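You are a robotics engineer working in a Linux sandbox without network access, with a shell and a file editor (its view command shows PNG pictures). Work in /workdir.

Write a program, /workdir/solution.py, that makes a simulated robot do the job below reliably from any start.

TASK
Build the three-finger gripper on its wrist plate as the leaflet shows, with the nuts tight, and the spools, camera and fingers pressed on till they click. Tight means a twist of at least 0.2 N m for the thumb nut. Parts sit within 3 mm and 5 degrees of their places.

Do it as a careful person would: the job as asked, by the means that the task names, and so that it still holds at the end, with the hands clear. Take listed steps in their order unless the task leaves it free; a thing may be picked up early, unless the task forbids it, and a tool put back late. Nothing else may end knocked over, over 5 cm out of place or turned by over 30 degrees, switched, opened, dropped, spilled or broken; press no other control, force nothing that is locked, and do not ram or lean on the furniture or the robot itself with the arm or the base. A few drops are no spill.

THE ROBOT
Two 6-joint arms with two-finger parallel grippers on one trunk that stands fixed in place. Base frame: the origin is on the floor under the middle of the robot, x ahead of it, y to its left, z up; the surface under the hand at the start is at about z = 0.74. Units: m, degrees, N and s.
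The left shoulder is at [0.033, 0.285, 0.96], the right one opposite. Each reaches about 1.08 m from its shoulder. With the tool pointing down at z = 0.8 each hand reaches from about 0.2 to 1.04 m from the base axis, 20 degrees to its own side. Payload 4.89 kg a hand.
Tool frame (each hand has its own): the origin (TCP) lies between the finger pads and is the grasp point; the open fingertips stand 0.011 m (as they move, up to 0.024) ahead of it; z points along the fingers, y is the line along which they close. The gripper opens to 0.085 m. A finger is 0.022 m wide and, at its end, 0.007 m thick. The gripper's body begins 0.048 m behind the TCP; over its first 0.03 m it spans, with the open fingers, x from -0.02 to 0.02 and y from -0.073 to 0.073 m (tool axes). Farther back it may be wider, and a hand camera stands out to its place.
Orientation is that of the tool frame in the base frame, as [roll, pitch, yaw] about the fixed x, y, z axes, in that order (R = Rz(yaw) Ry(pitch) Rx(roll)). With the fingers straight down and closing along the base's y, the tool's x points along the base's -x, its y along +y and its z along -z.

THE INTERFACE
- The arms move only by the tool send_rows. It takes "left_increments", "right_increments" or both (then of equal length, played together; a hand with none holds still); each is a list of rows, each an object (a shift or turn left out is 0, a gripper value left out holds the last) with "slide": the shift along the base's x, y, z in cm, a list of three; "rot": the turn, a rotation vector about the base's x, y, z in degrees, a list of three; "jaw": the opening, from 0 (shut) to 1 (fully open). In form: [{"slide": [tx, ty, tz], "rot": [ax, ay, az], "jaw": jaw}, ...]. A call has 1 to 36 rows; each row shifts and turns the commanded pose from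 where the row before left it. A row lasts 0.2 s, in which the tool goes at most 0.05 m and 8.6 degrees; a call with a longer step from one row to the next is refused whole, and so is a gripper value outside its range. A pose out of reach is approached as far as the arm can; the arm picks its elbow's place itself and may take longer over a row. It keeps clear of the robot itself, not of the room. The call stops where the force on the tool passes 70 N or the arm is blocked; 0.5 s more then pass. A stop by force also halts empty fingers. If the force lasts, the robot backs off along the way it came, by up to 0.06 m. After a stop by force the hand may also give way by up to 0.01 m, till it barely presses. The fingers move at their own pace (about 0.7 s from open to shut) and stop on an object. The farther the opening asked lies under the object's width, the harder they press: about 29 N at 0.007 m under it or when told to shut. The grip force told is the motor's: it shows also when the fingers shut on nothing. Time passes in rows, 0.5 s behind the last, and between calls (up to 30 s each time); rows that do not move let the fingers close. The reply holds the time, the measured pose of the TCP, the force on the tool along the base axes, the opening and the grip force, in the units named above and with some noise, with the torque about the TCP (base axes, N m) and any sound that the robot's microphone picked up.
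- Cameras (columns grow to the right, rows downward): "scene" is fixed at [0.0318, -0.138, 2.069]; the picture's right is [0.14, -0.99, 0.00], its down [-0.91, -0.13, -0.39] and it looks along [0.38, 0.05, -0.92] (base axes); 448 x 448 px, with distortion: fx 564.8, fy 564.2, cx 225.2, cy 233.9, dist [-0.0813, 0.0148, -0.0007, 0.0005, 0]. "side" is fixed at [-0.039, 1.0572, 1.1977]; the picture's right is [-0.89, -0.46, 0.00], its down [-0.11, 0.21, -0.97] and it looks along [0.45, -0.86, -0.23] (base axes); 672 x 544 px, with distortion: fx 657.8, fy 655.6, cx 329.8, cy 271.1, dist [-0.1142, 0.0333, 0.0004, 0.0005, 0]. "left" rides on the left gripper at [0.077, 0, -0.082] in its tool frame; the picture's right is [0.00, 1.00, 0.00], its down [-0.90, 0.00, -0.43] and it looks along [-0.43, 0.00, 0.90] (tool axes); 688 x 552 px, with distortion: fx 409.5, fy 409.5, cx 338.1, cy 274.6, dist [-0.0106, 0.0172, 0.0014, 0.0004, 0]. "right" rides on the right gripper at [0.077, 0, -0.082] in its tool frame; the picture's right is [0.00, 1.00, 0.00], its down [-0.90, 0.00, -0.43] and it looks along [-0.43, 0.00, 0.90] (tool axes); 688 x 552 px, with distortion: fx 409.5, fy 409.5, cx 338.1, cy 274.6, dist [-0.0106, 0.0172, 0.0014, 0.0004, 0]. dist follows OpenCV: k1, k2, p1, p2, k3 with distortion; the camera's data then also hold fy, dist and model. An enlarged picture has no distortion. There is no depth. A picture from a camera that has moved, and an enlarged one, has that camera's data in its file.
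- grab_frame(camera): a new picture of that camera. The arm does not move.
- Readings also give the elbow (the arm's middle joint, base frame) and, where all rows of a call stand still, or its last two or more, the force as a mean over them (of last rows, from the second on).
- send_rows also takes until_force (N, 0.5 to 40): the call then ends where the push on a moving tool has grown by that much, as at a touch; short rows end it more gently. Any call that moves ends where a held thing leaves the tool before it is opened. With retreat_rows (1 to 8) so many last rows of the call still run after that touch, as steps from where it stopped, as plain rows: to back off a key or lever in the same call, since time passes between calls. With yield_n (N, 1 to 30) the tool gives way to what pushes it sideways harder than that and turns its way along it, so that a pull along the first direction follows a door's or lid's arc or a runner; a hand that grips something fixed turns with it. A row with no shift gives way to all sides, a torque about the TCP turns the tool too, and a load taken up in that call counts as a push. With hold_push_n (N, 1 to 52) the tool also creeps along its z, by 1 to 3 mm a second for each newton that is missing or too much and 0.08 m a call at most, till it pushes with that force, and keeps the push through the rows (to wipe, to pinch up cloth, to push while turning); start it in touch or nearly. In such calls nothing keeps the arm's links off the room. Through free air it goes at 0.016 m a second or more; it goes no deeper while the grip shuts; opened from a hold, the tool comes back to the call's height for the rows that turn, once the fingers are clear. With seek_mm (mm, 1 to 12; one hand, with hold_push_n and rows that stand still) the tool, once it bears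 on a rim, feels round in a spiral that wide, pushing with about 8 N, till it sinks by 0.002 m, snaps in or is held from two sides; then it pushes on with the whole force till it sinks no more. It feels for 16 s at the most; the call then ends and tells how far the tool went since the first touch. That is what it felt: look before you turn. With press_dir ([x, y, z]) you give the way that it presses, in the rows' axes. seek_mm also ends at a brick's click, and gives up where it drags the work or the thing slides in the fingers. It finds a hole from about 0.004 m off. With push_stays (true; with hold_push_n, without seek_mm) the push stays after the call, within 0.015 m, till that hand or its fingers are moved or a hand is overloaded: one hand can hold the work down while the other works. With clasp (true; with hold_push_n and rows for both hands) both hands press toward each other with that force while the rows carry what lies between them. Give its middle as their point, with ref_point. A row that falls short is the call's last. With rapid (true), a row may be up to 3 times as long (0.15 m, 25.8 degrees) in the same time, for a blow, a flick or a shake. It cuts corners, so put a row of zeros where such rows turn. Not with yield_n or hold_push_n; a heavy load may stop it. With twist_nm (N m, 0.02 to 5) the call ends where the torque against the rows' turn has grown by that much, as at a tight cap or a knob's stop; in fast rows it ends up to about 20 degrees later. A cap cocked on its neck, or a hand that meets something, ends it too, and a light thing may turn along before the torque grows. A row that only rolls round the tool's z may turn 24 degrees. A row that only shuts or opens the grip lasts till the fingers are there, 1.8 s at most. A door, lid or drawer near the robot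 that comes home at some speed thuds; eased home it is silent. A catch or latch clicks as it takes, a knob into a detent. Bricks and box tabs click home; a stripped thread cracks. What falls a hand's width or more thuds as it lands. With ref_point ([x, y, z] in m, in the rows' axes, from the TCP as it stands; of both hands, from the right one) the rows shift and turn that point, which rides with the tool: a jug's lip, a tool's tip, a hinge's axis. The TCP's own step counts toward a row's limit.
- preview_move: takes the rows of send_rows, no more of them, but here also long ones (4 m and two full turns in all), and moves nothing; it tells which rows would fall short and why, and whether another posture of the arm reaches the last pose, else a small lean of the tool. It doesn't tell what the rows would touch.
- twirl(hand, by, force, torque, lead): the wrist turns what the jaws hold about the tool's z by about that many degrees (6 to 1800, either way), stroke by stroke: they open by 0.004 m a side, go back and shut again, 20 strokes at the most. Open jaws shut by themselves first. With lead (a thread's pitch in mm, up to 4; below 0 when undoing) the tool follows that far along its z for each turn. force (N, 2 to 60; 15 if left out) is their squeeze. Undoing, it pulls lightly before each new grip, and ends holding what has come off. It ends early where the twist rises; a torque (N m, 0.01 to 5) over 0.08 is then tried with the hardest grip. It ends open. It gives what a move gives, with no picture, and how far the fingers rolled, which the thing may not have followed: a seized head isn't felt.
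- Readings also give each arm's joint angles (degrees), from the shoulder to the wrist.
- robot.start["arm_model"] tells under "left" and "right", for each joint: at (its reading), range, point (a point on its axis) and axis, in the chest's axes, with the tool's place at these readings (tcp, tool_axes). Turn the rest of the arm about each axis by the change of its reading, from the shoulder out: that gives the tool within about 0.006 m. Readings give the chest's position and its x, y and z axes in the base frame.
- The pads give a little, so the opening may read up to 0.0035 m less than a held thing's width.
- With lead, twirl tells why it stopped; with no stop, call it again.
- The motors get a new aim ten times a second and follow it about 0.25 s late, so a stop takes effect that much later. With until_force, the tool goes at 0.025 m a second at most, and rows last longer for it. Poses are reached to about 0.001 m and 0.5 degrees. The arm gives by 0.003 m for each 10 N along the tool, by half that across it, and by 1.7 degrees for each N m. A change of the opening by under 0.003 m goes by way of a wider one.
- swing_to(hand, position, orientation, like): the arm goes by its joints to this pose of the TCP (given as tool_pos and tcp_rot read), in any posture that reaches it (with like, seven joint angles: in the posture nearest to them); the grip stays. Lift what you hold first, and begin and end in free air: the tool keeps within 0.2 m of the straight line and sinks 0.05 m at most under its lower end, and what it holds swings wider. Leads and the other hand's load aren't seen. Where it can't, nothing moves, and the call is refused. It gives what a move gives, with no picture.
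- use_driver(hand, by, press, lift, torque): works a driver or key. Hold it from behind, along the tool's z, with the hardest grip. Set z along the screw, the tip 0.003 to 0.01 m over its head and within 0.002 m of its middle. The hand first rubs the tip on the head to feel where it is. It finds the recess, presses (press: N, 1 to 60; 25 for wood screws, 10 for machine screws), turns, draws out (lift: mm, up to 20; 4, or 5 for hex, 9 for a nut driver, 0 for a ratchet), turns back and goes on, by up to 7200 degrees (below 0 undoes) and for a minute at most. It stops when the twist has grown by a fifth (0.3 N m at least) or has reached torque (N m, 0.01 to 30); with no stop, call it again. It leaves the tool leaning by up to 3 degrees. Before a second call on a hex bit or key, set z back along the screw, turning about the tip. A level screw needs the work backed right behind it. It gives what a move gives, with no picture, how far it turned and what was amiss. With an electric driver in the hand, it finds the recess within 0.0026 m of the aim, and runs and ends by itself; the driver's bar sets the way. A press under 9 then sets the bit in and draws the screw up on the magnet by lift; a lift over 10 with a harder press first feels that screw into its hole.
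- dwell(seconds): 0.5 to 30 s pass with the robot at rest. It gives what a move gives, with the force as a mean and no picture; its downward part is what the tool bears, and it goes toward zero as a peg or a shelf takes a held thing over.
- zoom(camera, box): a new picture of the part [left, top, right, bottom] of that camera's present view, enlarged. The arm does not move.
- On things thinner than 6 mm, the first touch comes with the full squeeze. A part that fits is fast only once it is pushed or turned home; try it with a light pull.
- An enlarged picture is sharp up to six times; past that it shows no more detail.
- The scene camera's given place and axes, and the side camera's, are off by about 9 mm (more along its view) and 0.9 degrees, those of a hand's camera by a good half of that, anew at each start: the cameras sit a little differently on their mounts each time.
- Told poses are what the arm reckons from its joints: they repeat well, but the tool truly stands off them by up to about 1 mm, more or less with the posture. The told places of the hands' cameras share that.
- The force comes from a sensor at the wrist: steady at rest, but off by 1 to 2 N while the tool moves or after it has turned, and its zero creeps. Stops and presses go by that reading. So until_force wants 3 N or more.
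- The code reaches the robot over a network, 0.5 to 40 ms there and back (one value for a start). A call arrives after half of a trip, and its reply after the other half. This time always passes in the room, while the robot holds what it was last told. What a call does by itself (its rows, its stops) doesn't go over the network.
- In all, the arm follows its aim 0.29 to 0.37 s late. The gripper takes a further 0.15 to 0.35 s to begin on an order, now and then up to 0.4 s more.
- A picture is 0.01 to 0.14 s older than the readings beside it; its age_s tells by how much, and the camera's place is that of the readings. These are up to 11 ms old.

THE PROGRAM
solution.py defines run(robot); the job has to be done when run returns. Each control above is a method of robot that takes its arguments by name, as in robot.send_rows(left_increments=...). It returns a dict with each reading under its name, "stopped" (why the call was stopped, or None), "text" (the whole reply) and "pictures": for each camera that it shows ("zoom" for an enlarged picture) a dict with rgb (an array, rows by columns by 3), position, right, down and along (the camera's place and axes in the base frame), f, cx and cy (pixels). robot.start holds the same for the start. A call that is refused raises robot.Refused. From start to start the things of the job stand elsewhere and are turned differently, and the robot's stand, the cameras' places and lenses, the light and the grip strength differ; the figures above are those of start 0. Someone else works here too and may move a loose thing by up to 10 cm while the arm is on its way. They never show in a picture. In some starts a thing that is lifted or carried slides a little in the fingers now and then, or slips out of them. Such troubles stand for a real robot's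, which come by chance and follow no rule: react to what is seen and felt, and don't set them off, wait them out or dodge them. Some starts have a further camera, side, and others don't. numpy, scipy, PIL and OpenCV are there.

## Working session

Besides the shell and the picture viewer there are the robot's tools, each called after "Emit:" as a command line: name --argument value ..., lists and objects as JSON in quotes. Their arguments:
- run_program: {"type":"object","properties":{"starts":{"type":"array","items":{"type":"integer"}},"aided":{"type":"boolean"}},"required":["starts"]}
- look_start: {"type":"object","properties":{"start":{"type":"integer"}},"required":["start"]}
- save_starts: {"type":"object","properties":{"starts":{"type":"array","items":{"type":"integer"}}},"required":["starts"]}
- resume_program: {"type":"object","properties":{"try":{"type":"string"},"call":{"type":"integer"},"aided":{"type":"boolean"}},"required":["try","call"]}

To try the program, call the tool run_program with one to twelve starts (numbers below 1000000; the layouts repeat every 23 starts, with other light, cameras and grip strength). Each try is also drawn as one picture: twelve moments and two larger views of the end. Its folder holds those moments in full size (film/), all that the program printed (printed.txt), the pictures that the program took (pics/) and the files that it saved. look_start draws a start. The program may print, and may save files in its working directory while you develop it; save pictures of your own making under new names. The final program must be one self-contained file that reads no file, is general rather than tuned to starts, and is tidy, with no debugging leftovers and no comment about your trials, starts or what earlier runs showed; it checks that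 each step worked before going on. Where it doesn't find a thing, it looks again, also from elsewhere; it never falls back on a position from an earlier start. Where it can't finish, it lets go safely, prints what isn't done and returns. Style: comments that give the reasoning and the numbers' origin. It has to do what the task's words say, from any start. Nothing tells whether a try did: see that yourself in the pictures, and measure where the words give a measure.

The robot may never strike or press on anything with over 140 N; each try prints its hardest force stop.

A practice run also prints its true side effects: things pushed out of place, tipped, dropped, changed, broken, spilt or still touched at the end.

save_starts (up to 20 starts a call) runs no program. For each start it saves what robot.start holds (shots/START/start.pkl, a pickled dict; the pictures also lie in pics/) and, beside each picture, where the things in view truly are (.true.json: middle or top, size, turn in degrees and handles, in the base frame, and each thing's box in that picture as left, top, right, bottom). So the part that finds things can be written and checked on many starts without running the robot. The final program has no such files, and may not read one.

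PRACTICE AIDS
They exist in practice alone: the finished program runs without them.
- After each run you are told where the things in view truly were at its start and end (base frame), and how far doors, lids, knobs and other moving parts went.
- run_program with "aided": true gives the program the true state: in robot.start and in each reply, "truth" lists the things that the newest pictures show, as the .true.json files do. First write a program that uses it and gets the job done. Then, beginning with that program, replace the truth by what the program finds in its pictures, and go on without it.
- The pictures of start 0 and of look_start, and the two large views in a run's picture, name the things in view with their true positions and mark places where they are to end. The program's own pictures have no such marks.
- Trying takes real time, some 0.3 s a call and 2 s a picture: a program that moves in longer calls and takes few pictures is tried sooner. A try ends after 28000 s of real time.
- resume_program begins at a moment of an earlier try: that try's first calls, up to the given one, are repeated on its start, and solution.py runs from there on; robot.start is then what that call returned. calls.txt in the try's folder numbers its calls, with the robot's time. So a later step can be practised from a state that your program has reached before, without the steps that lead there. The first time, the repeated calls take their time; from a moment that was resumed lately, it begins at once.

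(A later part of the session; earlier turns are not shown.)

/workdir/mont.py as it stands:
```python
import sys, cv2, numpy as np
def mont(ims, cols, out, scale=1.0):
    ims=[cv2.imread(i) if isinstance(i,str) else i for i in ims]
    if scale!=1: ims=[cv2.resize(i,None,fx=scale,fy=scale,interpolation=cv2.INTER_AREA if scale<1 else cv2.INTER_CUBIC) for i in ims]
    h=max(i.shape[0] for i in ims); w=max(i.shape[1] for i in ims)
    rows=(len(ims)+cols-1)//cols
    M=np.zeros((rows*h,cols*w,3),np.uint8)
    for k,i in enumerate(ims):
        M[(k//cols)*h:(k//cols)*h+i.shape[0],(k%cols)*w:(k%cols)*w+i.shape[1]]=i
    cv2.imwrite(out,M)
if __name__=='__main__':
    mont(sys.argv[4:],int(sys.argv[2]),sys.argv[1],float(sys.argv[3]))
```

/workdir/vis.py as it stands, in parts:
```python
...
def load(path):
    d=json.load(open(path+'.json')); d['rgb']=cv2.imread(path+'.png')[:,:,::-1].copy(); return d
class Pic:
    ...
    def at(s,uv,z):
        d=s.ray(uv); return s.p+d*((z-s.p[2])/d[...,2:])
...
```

View /workdir/tmp/a.png

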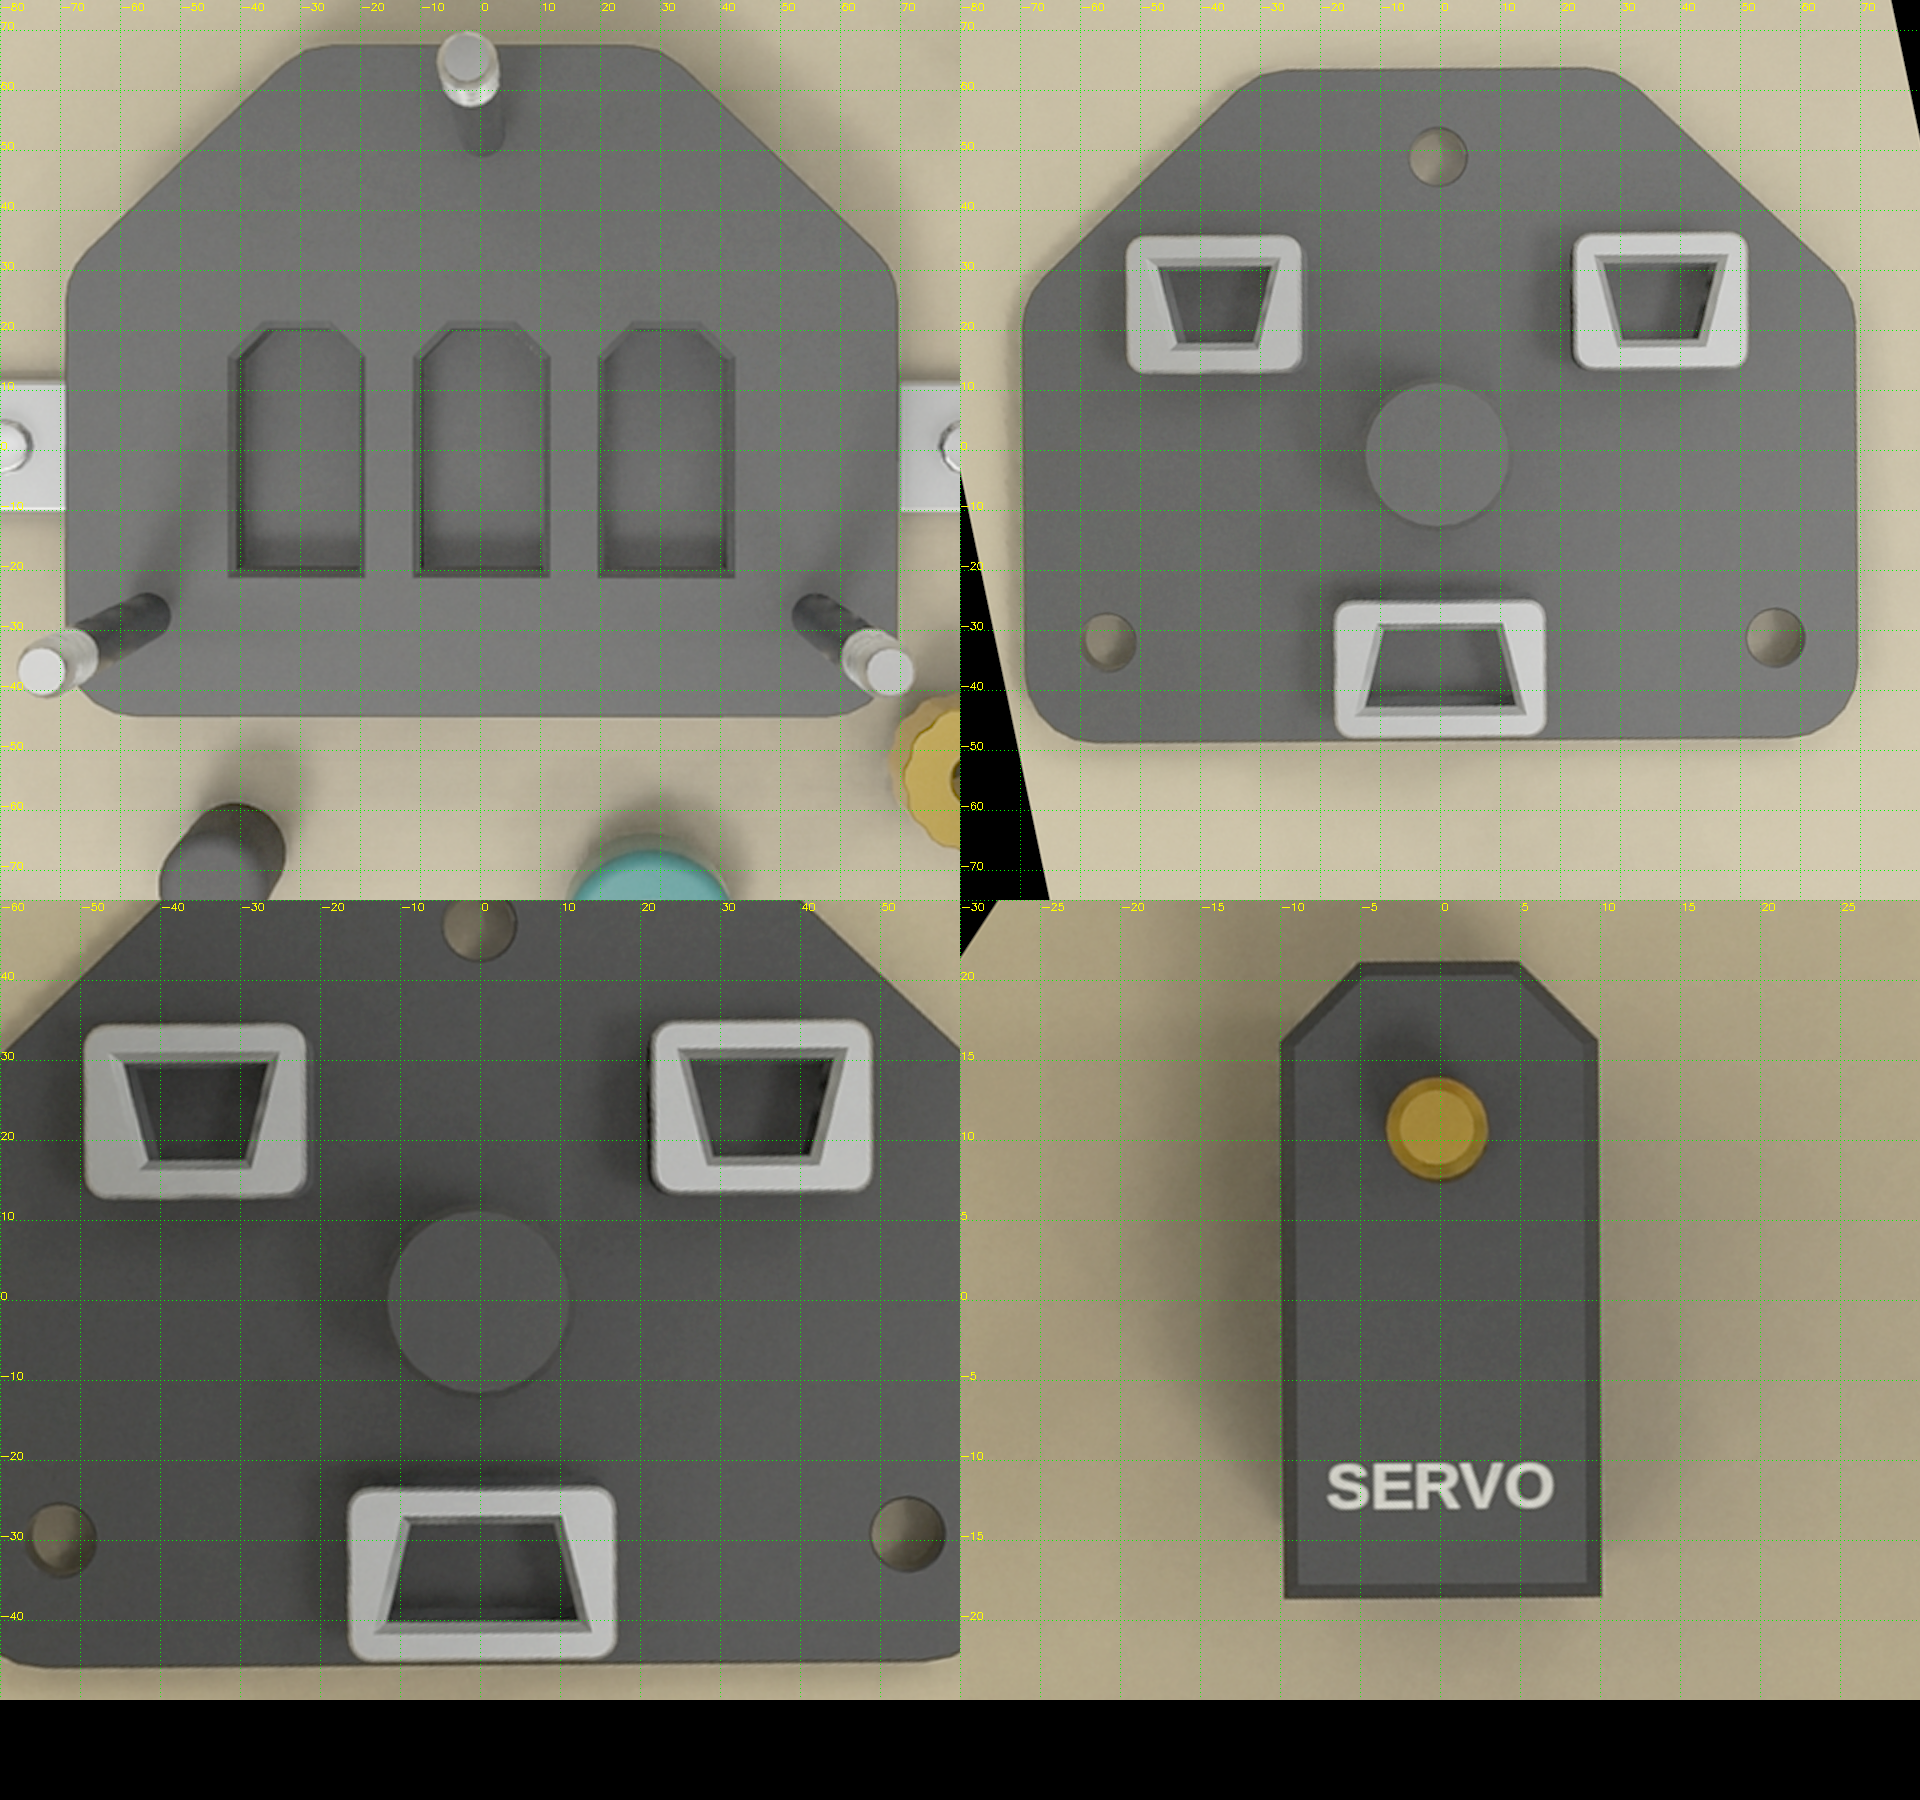

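```bash
cd /workdir; cat > exp_base.py <<'E'
import numpy as np, os, time, pickle
from scipy.spatial.transform import Rotation as Rot
def Rdown(yaw,tilt=0):
    return (Rot.from_euler('z',yaw,degrees=True)*Rot.from_euler('y',-tilt,degrees=True)).as_matrix()@np.diag([-1.,1,-1])
def tip(w): return 11+np.sqrt(57.5**2-(37-(85.4-w)/2)**2)-44
class A:
    last=None
    def __init__(s,robot,h): s.r=robot; s.h=h; A.last=robot.start; s.p,s.R=s.pose()
    def pose(s): return 1000*np.array(A.last[s.h+'_tool_pos']),Rot.from_euler('xyz',A.last[s.h+'_tcp_rot'],degrees=True).as_matrix()
    def show(s,tag):
        l=A.last; h=s.h
        known=('time_s','left_','right_','chest','left joints','right joints')
        print(tag,l['time_s'],s.p.round(1),s.pose()[0].round(1),l[h+'_tcp_rot'],'F',l[h+'_wrist_force'],'T',l[h+'_wrist_torque'],'w',l[h+'_grip_width'],l[h+'_grasp_force'],l['stopped'],[x for x in l['text'].split('\n') if not x.startswith(known)])
    def rows(s,rows,tag='rows',**k):
        A.last=s.r.send_rows(**{s.h+'_increments':rows},**k); s.show(tag); return A.last
    def move(s,p,R=None,jaw=None,step=45,**k):
        R=s.R if R is None else R; p=np.array(p,float)
        d=p-s.p; rv=Rot.from_matrix(R@s.R.T).as_rotvec(degrees=True)
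        n=int(max(1,np.ceil(np.linalg.norm(d)/step),np.ceil(np.linalg.norm(rv)/8)))
        rows=[dict(slide=list(d/n/10),rot=list(rv/n)) for _ in range(n)]
        if jaw is not None: rows[0]['jaw']=jaw/85
        s.p,s.R=p,R
        r=s.rows(rows,'move',**k)
        if r['stopped']: s.p=np.array([p[0],p[1],s.pose()[0][2]])
        return r
    def up(s,d,**k): return s.move(s.p+[0,0,d],**k)
    def jaw(s,w): return s.rows([dict(jaw=w/85)],'jaw')
    def view(s,target,dist,yaw,tilt):
        R=Rdown(yaw,tilt); c=np.array(target)-R@np.array([-.43,0,.903])*dist
        s.move(c-R@np.array([77,0,-82]),R)
    def shot(s,P,z):
        p,R=s.pose(); q=R.T@(np.array(P)-p)-[77,0,-81.5]; a=q@[-.43,0,.903]
        u=338+409.5*q[1]/a; v=274.6+409.5*(q@[-.903,0,-.43])/a
        u=np.clip(u,344/z,688-344/z); v=np.clip(v,276/z,552-276/z)
        return s.r.zoom(camera=s.h,box=[u-344/z,v-276/z,u+344/z,v+276/z])
E
cp exp_base.py solution.py; cat >> solution.py <<'E'
def run(robot):
    L=A(robot,'left');R=A(robot,'right')
    S=np.array([480,-80,1020.])
    L.view(S-[0,0,50],220,-90,64.5)
    for name,xy,top,w,yaw,dep in (('nut',(554,-235),762,26,0,10),('cam',(520,-78),756,30,0,10),('finger',(487,-231),825,17,0,15),('spool',(716,-65),752,24,0,8),('pillar',(486,49),782,16,30,12),('tip',(532,-4),764,18,0,12)):
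        R.move([*xy,960],Rdown(yaw),jaw=w+14)
        z=top-dep+tip(w)
        R.move([*xy,z+30]); R.up(-30,until_force=6,step=5)
        R.jaw(0); R.up(30,step=10); R.move([*xy,1020]); R.move(S,Rdown(90))
        c=S-[0,0,60 if name=='finger' else 30]
        L.shot(c,3 if name=='finger' else 6)
        if name=='finger': R.move(S,Rdown(0)); L.shot(c,3); R.move(S,Rdown(90))
        R.move(S-[0,30,0],Rdown(90,55)); L.shot(R.p+R.R[:,2]*(90 if name=='finger' else 35),6)
        R.move([*xy,1020],Rdown(yaw)); R.move([*xy,z+20]); R.up(-23,until_force=5,step=3); R.rows([{}]*2); R.jaw(w+14); R.move([*xy,960])
E
```

```text
(no output)
```

Emit:
run_program --starts '[0]' --aided true

```text
start 0: the program ran to its end; ended at 161 s after 100 calls; force stops 1, the hardest at 74 N; side effects: none; picture: runs/005_start0/film.png
truly, at the start (base frame, m): servo motor middle [0.441, -0.062, 0.762], turned -147.0 degrees; spacer pillar middle [0.62, 0.176, 0.761], turned -129.0 degrees; servo motor middle [0.606, 0.289, 0.762], turned 31.0 degrees; spacer pillar middle [0.486, 0.049, 0.761], turned 0.0 degrees; servo motor middle [0.626, 0.123, 0.762], turned 121.0 degrees; spacer pillar middle [0.745, 0.101, 0.761], turned 113.0 degrees; palm plate middle [0.672, -0.27, 0.753], turned 168.0 degrees; finger tip middle [0.532, -0.004, 0.752], turned -115.0 degrees; finger tip middle [0.473, 0.091, 0.752], turned -160.0 degrees; finger tip middle [0.793, 0.015, 0.752], turned 161.0 degrees; tendon spool middle [0.65, 0.22, 0.746], turned 162.0 degrees; tendon spool middle [0.775, 0.218, 0.746], turned 18.0 degrees; tendon spool middle [0.716, -0.065, 0.746], turned -38.0 degrees; thumb nut middle [0.554, -0.235, 0.751], turned -89.0 degrees; thumb nut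 middle [0.683, -0.159, 0.751], turned 47.0 degrees; thumb nut middle [0.55, -0.135, 0.751], turned -48.0 degrees
truly, at the end (base frame, m): servo motor middle [0.441, -0.062, 0.762], turned -147.0 degrees; spacer pillar middle [0.62, 0.176, 0.761], turned -129.0 degrees; servo motor middle [0.606, 0.289, 0.762], turned 31.0 degrees; spacer pillar middle [0.486, 0.049, 0.761], turned 0.0 degrees; servo motor middle [0.626, 0.123, 0.762], turned 121.0 degrees; spacer pillar middle [0.745, 0.101, 0.761], turned 113.0 degrees; palm plate middle [0.672, -0.27, 0.753], turned 168.0 degrees; finger tip middle [0.532, -0.004, 0.752], turned -115.0 degrees; finger tip middle [0.473, 0.091, 0.752], turned -160.0 degrees; finger tip middle [0.793, 0.015, 0.752], turned 161.0 degrees; tendon spool middle [0.65, 0.22, 0.746], turned 162.0 degrees; tendon spool middle [0.775, 0.218, 0.746], turned 18.0 degrees; tendon spool middle [0.716, -0.063, 0.746], turned -38.0 degrees; thumb nut middle [0.554, -0.235, 0.751], turned -90.0 degrees; thumb nut middle [0.683, -0.159, 0.751], turned 47.0 degrees; thumb nut middle [0.55, -0.135, 0.751], turned -48.0 degrees
; the commanded pose now lies on the row's line, as far along as the tool got ['stops so far: 1, the hardest at 74 N', "stopped in row 5 (right hand): the force on the tool changed by as much as was asked; the commanded pose now lies on the row's line, as far along as the tool got"]
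jaw 142.7 [532.   -4.  792.4] [610.  -46.5 792.4] [178.9, -1.1, 168.0] F [-0.2, -0.2, -0.4] T [0.01, -0.02, -0.01] w 0.0 22.6 None ['stops so far: 1, the hardest at 74 N']
move 144.0 [532.   -4.  822.4] [609.7 -46.5 822.4] [178.9, -1.0, 168.0] F [0.0, 0.2, -0.8] T [-0.02, -0.01, -0.03] w 0.0 22.3 None ['stops so far: 1, the hardest at 74 N']
move 145.6 [ 532.   -4. 1020.] [ 609.8  -46.7 1019.5] [178.9, -1.0, 168.0] F [0.2, -0.5, -0.9] T [0.07, 0.04, -0.03] w 0.0 22.3 None ['stops so far: 1, the hardest at 74 N']
move 148.7 [ 480.  -80. 1020.] [ 558.9 -122.3 1019.7] [179.3, -0.8, -102.0] F [-0.1, 1.8, -0.2] T [-0.12, 0.08, 0.15] w 0.0 22.5 None ['stops so far: 1, the hardest at 74 N']
move 150.8 [ 480. -110. 1020.] [ 558.2 -152.6 1019.6] [163.4, 52.3, -109.7] F [0.2, 1.9, -3.2] T [0.39, 0.01, 0.15] w 0.0 21.9 None ['stops so far: 1, the hardest at 74 N']
move 154.1 [ 532.   -4. 1020.] [ 610.1  -46.1 1020.2] [179.1, -1.1, 167.9] F [-0.3, -0.5, -0.2] T [0.06, -0.05, -0.01] w 0.0 22.6 None ['stops so far: 1, the hardest at 74 N']
move 155.8 [532.   -4.  796.4] [610.1 -45.8 796.4] [179.1, -1.1, 168.0] F [0.4, 0.0, 0.0] T [0.01, 0.07, 0.0] w 0.0 21.9 None ['stops so far: 1, the hardest at 74 N']
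move 157.1 [532.   -4.  773.4] [610.3 -45.8 792.1] [179.0, -1.1, 168.0] F [-0.3, 0.3, 0.5] T [-0.05, -0.09, 0.02] w 0.0 22.8 stopped in row 4 (right hand): the force on the tool changed by as much as was asked; the commanded pose now lies on the row's line, as far along as the tool got ['stops so far: 1, the hardest at 74 N', "stopped in row 4 (right hand): the force on the tool changed by as much as was asked; the commanded pose now lies on the row's line, as far along as the tool got"]
rows 158.2 [532.   -4.  792.1] [610.3 -45.8 792.1] [179.0, -1.1, 168.0] F [-0.7, -0.1, -0.1] T [-0.01, -0.11, 0.01] w 0.0 22.5 None ['stops so far: 1, the hardest at 74 N']
jaw 159.6 [532.   -4.  792.1] [610.2 -45.7 792.5] [179.1, -1.1, 168.0] F [-0.7, 0.4, 1.1] T [-0.01, -0.09, -0.01] w 0.032 0.0 None ['stops so far: 1, the hardest at 74 N']
move 161.1 [532.  -4. 960.] [610.3 -46.  960.6] [179.0, -1.0, 168.0] F [-0.4, 0.0, -0.7] T [-0.02, -0.08, 0.0] w 0.032 0.0 None ['stops so far: 1, the hardest at 74 N']
```

```bash
cd /workdir; grep -n -E "stopped|jaw" runs/005_start0/printed.txt | cut -c1-330 | head -22; python3 mont.py tmp/a.png 3 0.8 $(ls runs/005_start0/pics/*zoom.png | head -11)
```

```text
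5:jaw 10.0 [ 554. -235.  776.] [ 554.2 -234.4  775.8] [-180.0, 0.0, 179.9] F [0.0, -0.2, -0.5] T [0.0, 0.01, 0.01] w 0.0255 29.3 None []
12:move 25.2 [ 554. -235.  773.] [ 553.9 -234.9  779.7] [179.9, 0.3, 179.8] F [0.0, 0.0, -0.2] T [0.02, -0.03, 0.0] w 0.0255 28.8 stopped in row 8 (right hand): the force on the tool changed by as much as was asked; the commanded pose now lies on the row's line, as far along as the tool got ["stopped in row 8 (right hand): the f
14:jaw 27.5 [ 554.  -235.   779.7] [ 554.  -234.9  779.7] [180.0, -0.2, 179.8] F [0.2, 0.0, 0.0] T [0.01, 0.04, -0.01] w 0.0394 0.0 None []
19:jaw 36.1 [520.  -78.  769.7] [520.  -77.9 770.3] [179.9, -0.2, 179.8] F [-0.1, 0.0, 1.3] T [0.04, 0.0, 0.0] w 0.0309 28.5 None []
26:move 51.8 [520.  -78.  766.7] [520.7 -77.6 770.4] [-179.8, 0.2, 180.0] F [-0.3, 0.0, 0.2] T [0.02, -0.05, 0.01] w 0.0309 28.8 stopped in row 8 (right hand): the force on the tool changed by as much as was asked; the commanded pose now lies on the row's line, as far along as the tool got ["stopped in row 8 (right hand): the fo
28:jaw 54.1 [520.  -78.  770.4] [520.7 -77.6 770.4] [-179.8, 0.2, 180.0] F [0.0, 0.1, -0.5] T [-0.01, 0.0, -0.01] w 0.0445 0.0 None []
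33:jaw 61.8 [ 487.  -231.   834.4] [ 487.5 -230.7  834. ] [-179.9, 0.0, 180.0] F [-0.3, 0.0, 0.5] T [-0.01, -0.04, 0.0] w 0.018 28.8 None []
42:move 83.0 [ 487.  -231.   831.4] [ 487.2 -230.6  834.2] [-180.0, 0.2, -180.0] F [0.1, 0.1, 0.3] T [-0.03, -0.04, -0.02] w 0.018 28.6 stopped in row 8 (right hand): the force on the tool changed by as much as was asked; the commanded pose now lies on the row's line, as far along as the tool got ["stopped in row 8 (right hand):
44:jaw 85.4 [ 487.  -231.   834.2] [ 487.2 -230.6  834.2] [-180.0, 0.1, -180.0] F [-0.1, -0.1, -0.3] T [0.01, -0.02, -0.02] w 0.0309 0.0 None []
49:jaw 93.7 [716.  -65.  768.2] [716.1 -64.2 767.8] [-179.9, 0.1, -180.0] F [-0.1, 0.0, 0.1] T [0.0, -0.02, -0.02] w 0.0235 29.0 None []
56:move 109.6 [716.  -65.  765.2] [716.  -63.5 767.9] [-179.8, 0.1, -180.0] F [0.2, 0.3, 0.3] T [-0.05, -0.02, -0.01] w 0.0235 29.2 stopped in row 8 (right hand): the force on the tool changed by as much as was asked; the commanded pose now lies on the row's line, as far along as the tool got ["stopped in row 8 (right hand): the
58:jaw 112.3 [716.  -65.  767.9] [716.  -63.4 767.9] [-179.8, 0.1, -180.0] F [-0.1, 0.2, -0.3] T [-0.03, -0.01, -0.01] w 0.0377 0.1 None []
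60:move 115.6 [486.  49. 960.] [568.6   7.2 960.1] [178.6, -2.0, -162.5] F [-0.9, 0.2, -0.4] T [-0.02, -0.09, 0.01] w 0.0296 0.0 stopped in row 6 (left hand): the force on the tool passed its limit at 74 N (the readings are from after the stop) (hand on the other arm); the commanded pose is now the measured one ['stops so far: 1
63:jaw 120.4 [486.   49.  794.5] [570.6   2.7 794.5] [179.9, -1.0, -162.1] F [3.1, -14.8, 0.5] T [-0.28, -0.14, -0.1] w 0.0082 28.4 None ['stops so far: 1, the hardest at 74 N']
65:move 122.3 [ 486.   49. 1020.] [564.3   5.9 822.4] [179.1, -1.3, -161.9] F [-0.6, -0.6, -1.2] T [0.03, 0.06, -0.01] w 0.0 23.1 stopped in row 1 (right hand): the held thing left the tool; the commanded pose is now the measured one ['stops so far: 1, the hardest at 74 N', 'stopped in row 1 (right hand): the held thing left the
70:move 132.1 [486.   49.  791.5] [564.1   6.4 815.6] [179.0, -0.8, -162.0] F [-1.1, -0.5, 1.6] T [0.0, -0.04, 0.0] w 0.0 22.8 stopped in row 3 (right hand): the force on the tool changed by as much as was asked; the commanded pose now lies on the row's line, as far along as the tool got ['stops so far: 1, the hardest at 74 N', 
72:jaw 134.7 [486.   49.  815.6] [564.3   6.4 815.7] [179.0, -1.0, -162.0] F [0.4, -0.1, -0.3] T [0.01, 0.05, 0.0] w 0.0299 0.1 None ['stops so far: 1, the hardest at 74 N']
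76:move 141.2 [532.   -4.  776.4] [610.  -46.4 792.4] [179.4, -0.9, 168.0] F [-0.3, -0.2, 1.0] T [-0.04, -0.04, -0.01] w 0.032 0.2 stopped in row 5 (right hand): the force on the tool changed by as much as was asked; the commanded pose now lies on the row's line, as far along as the tool got ['stops so far: 1, the hardest at 74 
77:jaw 142.7 [532.   -4.  792.4] [610.  -46.5 792.4] [178.9, -1.1, 168.0] F [-0.2, -0.2, -0.4] T [0.01, -0.02, -0.01] w 0.0 22.6 None ['stops so far: 1, the hardest at 74 N']
84:move 157.1 [532.   -4.  773.4] [610.3 -45.8 792.1] [179.0, -1.1, 168.0] F [-0.3, 0.3, 0.5] T [-0.05, -0.09, 0.02] w 0.0 22.8 stopped in row 4 (right hand): the force on the tool changed by as much as was asked; the commanded pose now lies on the row's line, as far along as the tool got ['stops so far: 1, the hardest at 74 N',
86:jaw 159.6 [532.   -4.  792.1] [610.2 -45.7 792.5] [179.1, -1.1, 168.0] F [-0.7, 0.4, 1.1] T [-0.01, -0.09, -0.01] w 0.032 0.0 None ['stops so far: 1, the hardest at 74 N']
```

View /workdir/tmp/a.png

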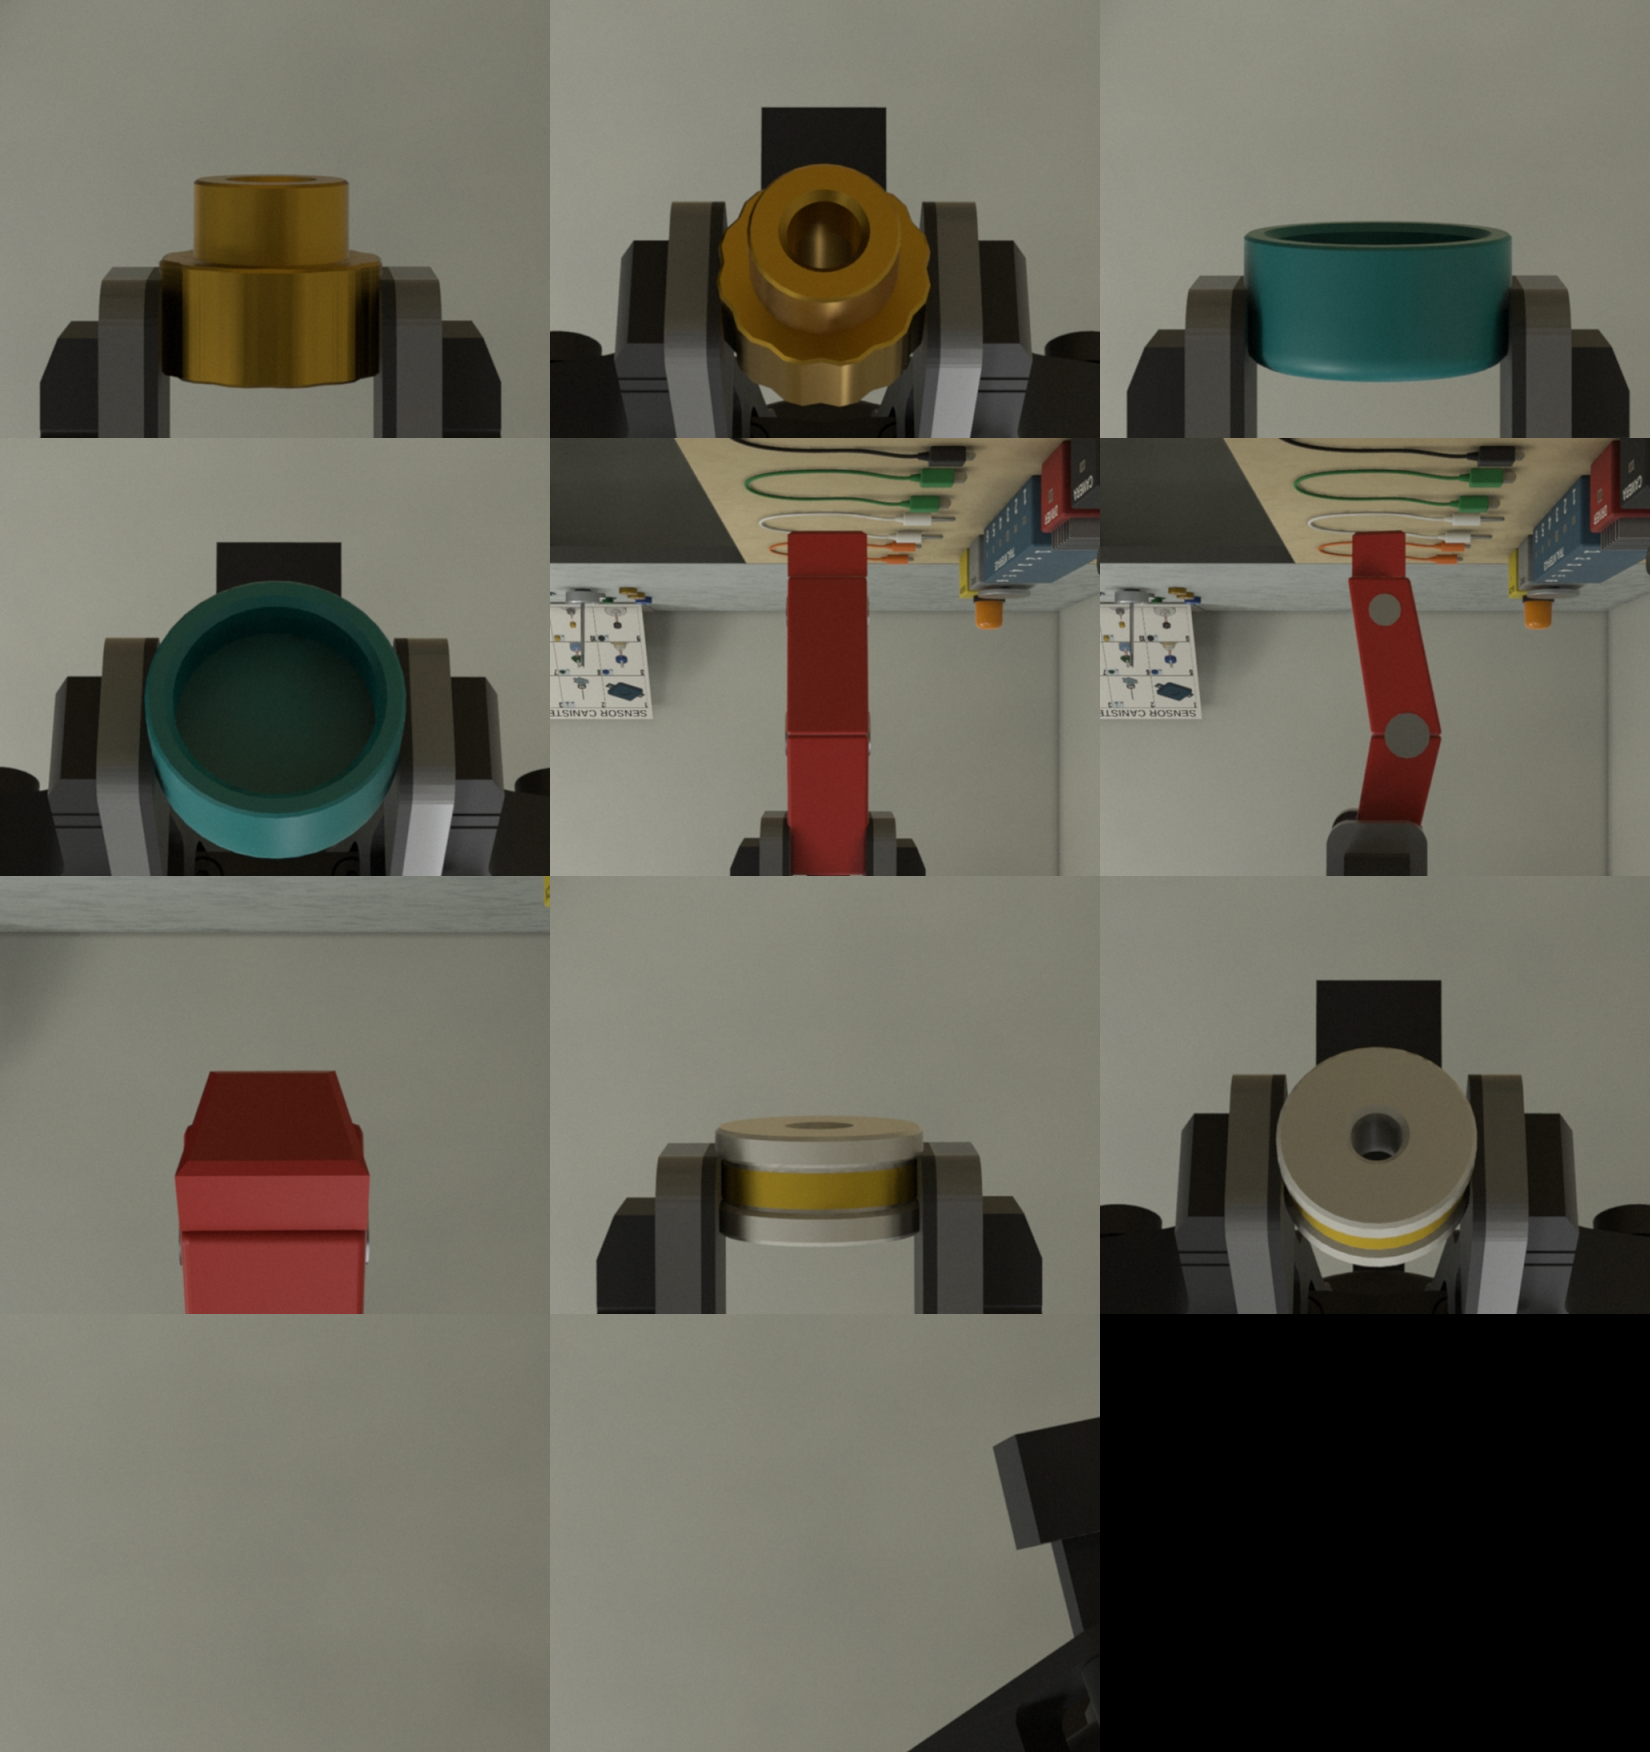

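```bash
cd /workdir; cat > truth.py <<'E'
import json,glob,numpy as np
def truth(i):
    th={}
    for f in glob.glob(f'/workdir/shots/{i%23}/pics/*.true.json'):
        for t in json.load(open(f))['things']: th[(t['name'],tuple(t['centre']))]=t
    return list(th.values())
E
python3 - <<'E'
from truth import *
import pickle,cv2
from vis import *
for i in range(20):
    th=truth(i); o=[]
    for t in th:
        dl=np.hypot(t['centre'][0]-.06,t['centre'][1]-.42);dr=np.hypot(t['centre'][0]-.06,t['centre'][1]+.42)
        if min(dl,dr)>.82 or min(dl,dr)<.3: o.append((t['name'][-6:],t['centre'][:2],round(float(dl),2),round(float(dr),2)))
    s=pickle.load(open(f'shots/{i}/start.pkl','rb')); p=Pic(s['pictures']['scene'])
    # dark blob nearest the picture centre = wrist plate
    g=p.rgb.mean(2); m=ndi.binary_opening(g<75,np.ones((15,15))); lab,n=ndi.label(m); c=np.array(ndi.center_of_mass(m,lab,range(1,n+1)))[:,::-1]
    W=p.at(c[np.argmin(np.linalg.norm(c-[224,205],axis=1))],765)
    print(i,W[:2].round(),'dl %.0f dr %.0f'%(np.hypot(W[0]-60,W[1]-420),np.hypot(W[0]-60,W[1]+420)),'n>0.86 for right:',sum(np.hypot(t['centre'][0]-.06,t['centre'][1]+.42)>.86 for t in th),o)
    P=np.array([t['centre'][:2] for t in th])*1000-W[:2]; print('      rel',P.min(0).round(),P.max(0).round(), s['arm_model']['left']['point'][0])
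E
```

```text
0 [646. -40.] dl 744 dr 698 n>0.86 for right: 4 [('er tip', [0.793, 0.015], 0.84, 0.85)]
      rel [-205. -230.] [147. 329.] [0.06, 0.42, 0.0]
1 [ 500. -174.] dl 739 dr 503 n>0.86 for right: 0 [('mb nut', [0.288, -0.387], 0.84, 0.23)]
      rel [-212. -475.] [156. 323.] [0.06, 0.42, 0.0]
2 [ 519. -193.] dl 766 dr 512 n>0.86 for right: 0 [('mb nut', [0.336, -0.397], 0.86, 0.28)]
      rel [-183. -321.] [180. 367.] [0.06, 0.42, 0.0]
3 [ 573. -102.] dl 732 dr 604 n>0.86 for right: 2 []
      rel [-155. -443.] [241. 367.] [0.06, 0.42, 0.0]
4 [ 468. -112.] dl 670 dr 511 n>0.86 for right: 0 [(' motor', [0.266, -0.224], 0.68, 0.28), (' spool', [0.27, 0.248], 0.27, 0.7), ('mb nut', [0.246, -0.28], 0.72, 0.23), ('mb nut', [0.341, -0.449], 0.91, 0.28)]
      rel [-222. -337.] [114. 369.] [0.06, 0.42, 0.0]
5 [ 556. -267.] dl 848 dr 519 n>0.86 for right: 0 []
      rel [-123. -387.] [158. 356.] [0.06, 0.42, 0.0]
6 [ 636. -115.] dl 787 dr 652 n>0.86 for right: 2 []
      rel [-248. -351.] [140. 348.] [0.06, 0.42, 0.0]
7 [ 618. -154.] dl 800 dr 618 n>0.86 for right: 2 []
      rel [-205. -342.] [167. 340.] [0.06, 0.42, 0.0]
8 [ 491. -111.] dl 684 dr 531 n>0.86 for right: 1 [(' spool', [0.296, 0.253], 0.29, 0.71)]
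      rel [-198. -360.] [278. 364.] [0.06, 0.42, 0.0]
9 [591. -98.] dl 741 dr 621 n>0.86 for right: 1 [('er tip', [0.843, 0.129], 0.84, 0.96)]
      rel [-247. -372.] [252. 338.] [0.06, 0.42, 0.0]
10 [ 606. -271.] dl 881 dr 566 n>0.86 for right: 0 []
      rel [-211. -375.] [162. 366.] [0.06, 0.42, 0.0]
11 [ 452. -168.] dl 706 dr 466 n>0.86 for right: 0 [('mb nut', [0.276, -0.329], 0.78, 0.23)]
      rel [-197. -314.] [211. 343.] [0.06, 0.42, 0.0]
12 [728. -66.] dl 826 dr 756 n>0.86 for right: 6 [('pillar', [0.794, 0.031], 0.83, 0.86), ('er tip', [0.946, 0.123], 0.93, 1.04), ('er tip', [0.862, -0.026], 0.92, 0.89), (' spool', [0.998, 0.231], 0.96, 1.14), (' spool', [0.811, -0.03], 0.88, 0.85)]
      rel [-223. -205.] [270. 297.] [0.06, 0.42, 0.0]
13 [ 518. -133.] dl 718 dr 541 n>0.86 for right: 0 [('mb nut', [0.29, -0.453], 0.9, 0.23)]
      rel [-228. -320.] [ 66. 280.] [0.06, 0.42, 0.0]
14 [ 524. -190.] dl 766 dr 518 n>0.86 for right: 0 [('mb nut', [0.294, -0.405], 0.86, 0.23)]
      rel [-230. -317.] [134. 410.] [0.06, 0.42, 0.0]
15 [ 531. -205.] dl 782 dr 518 n>0.86 for right: 1 []
      rel [-174. -281.] [231. 413.] [0.06, 0.42, 0.0]
16 [ 573. -198.] dl 803 dr 559 n>0.86 for right: 1 []
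      rel [-225. -377.] [199. 361.] [0.06, 0.42, 0.0]
17 [ 486. -124.] dl 690 dr 519 n>0.86 for right: 1 [('mb nut', [0.309, -0.447], 0.9, 0.25)]
      rel [-193. -448.] [196. 392.] [0.06, 0.42, 0.0]
18 [517. -46.] dl 653 dr 591 n>0.86 for right: 1 []
      rel [-196. -381.] [141. 370.] [0.06, 0.42, 0.0]
19 [ 662. -141.] dl 822 dr 663 n>0.86 for right: 0 []
      rel [-330. -298.] [ 10. 267.] [0.06, 0.42, 0.0]
```

```bash
cd /workdir; python3 - <<'E'
import json,cv2,numpy as np,collections
from mont import mont
rows=collections.defaultdict(list)
for i in range(20):
  for c in ('left','right'):
    im=cv2.imread(f'shots/{i}/pics/000_{c}.png'); seen=set()
    import pickle
    im=pickle.load(open(f'shots/{i}/start.pkl','rb'))['pictures'][c]['rgb'][:,:,::-1]
    med=np.median(im[100:350].reshape(-1,3),0)[::-1]
    print(i,c,med,(med/med[1]).round(2),end=' | ' if c=='left' else '\n')
    for t in json.load(open(f'shots/{i}/pics/000_{c}.true.json'))['things']:
        b=t['box'];u,v=(b[0]+b[2])//2,(b[1]+b[3])//2
        if t['name'] in seen or t['name']=='palm plate' or not(30<u<658 and 30<v<350): continue
        seen.add(t['name']); rows[t['name']].append(cv2.resize(im[v-28:v+28,u-28:u+28],None,fx=1.6,fy=1.6))
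ims=[]
for n,l in rows.items():
    l=(l*3)[:36 if 'pillar' in n else 18]; ims+=l
mont(ims,18,'tmp/a.png')
E
```

```text
0 left [140. 127.  95.] [1.1  1.   0.75] | Traceback (most recent call last):
  File "<stdin>", line 12, in <module>
KeyError: 'box'
```

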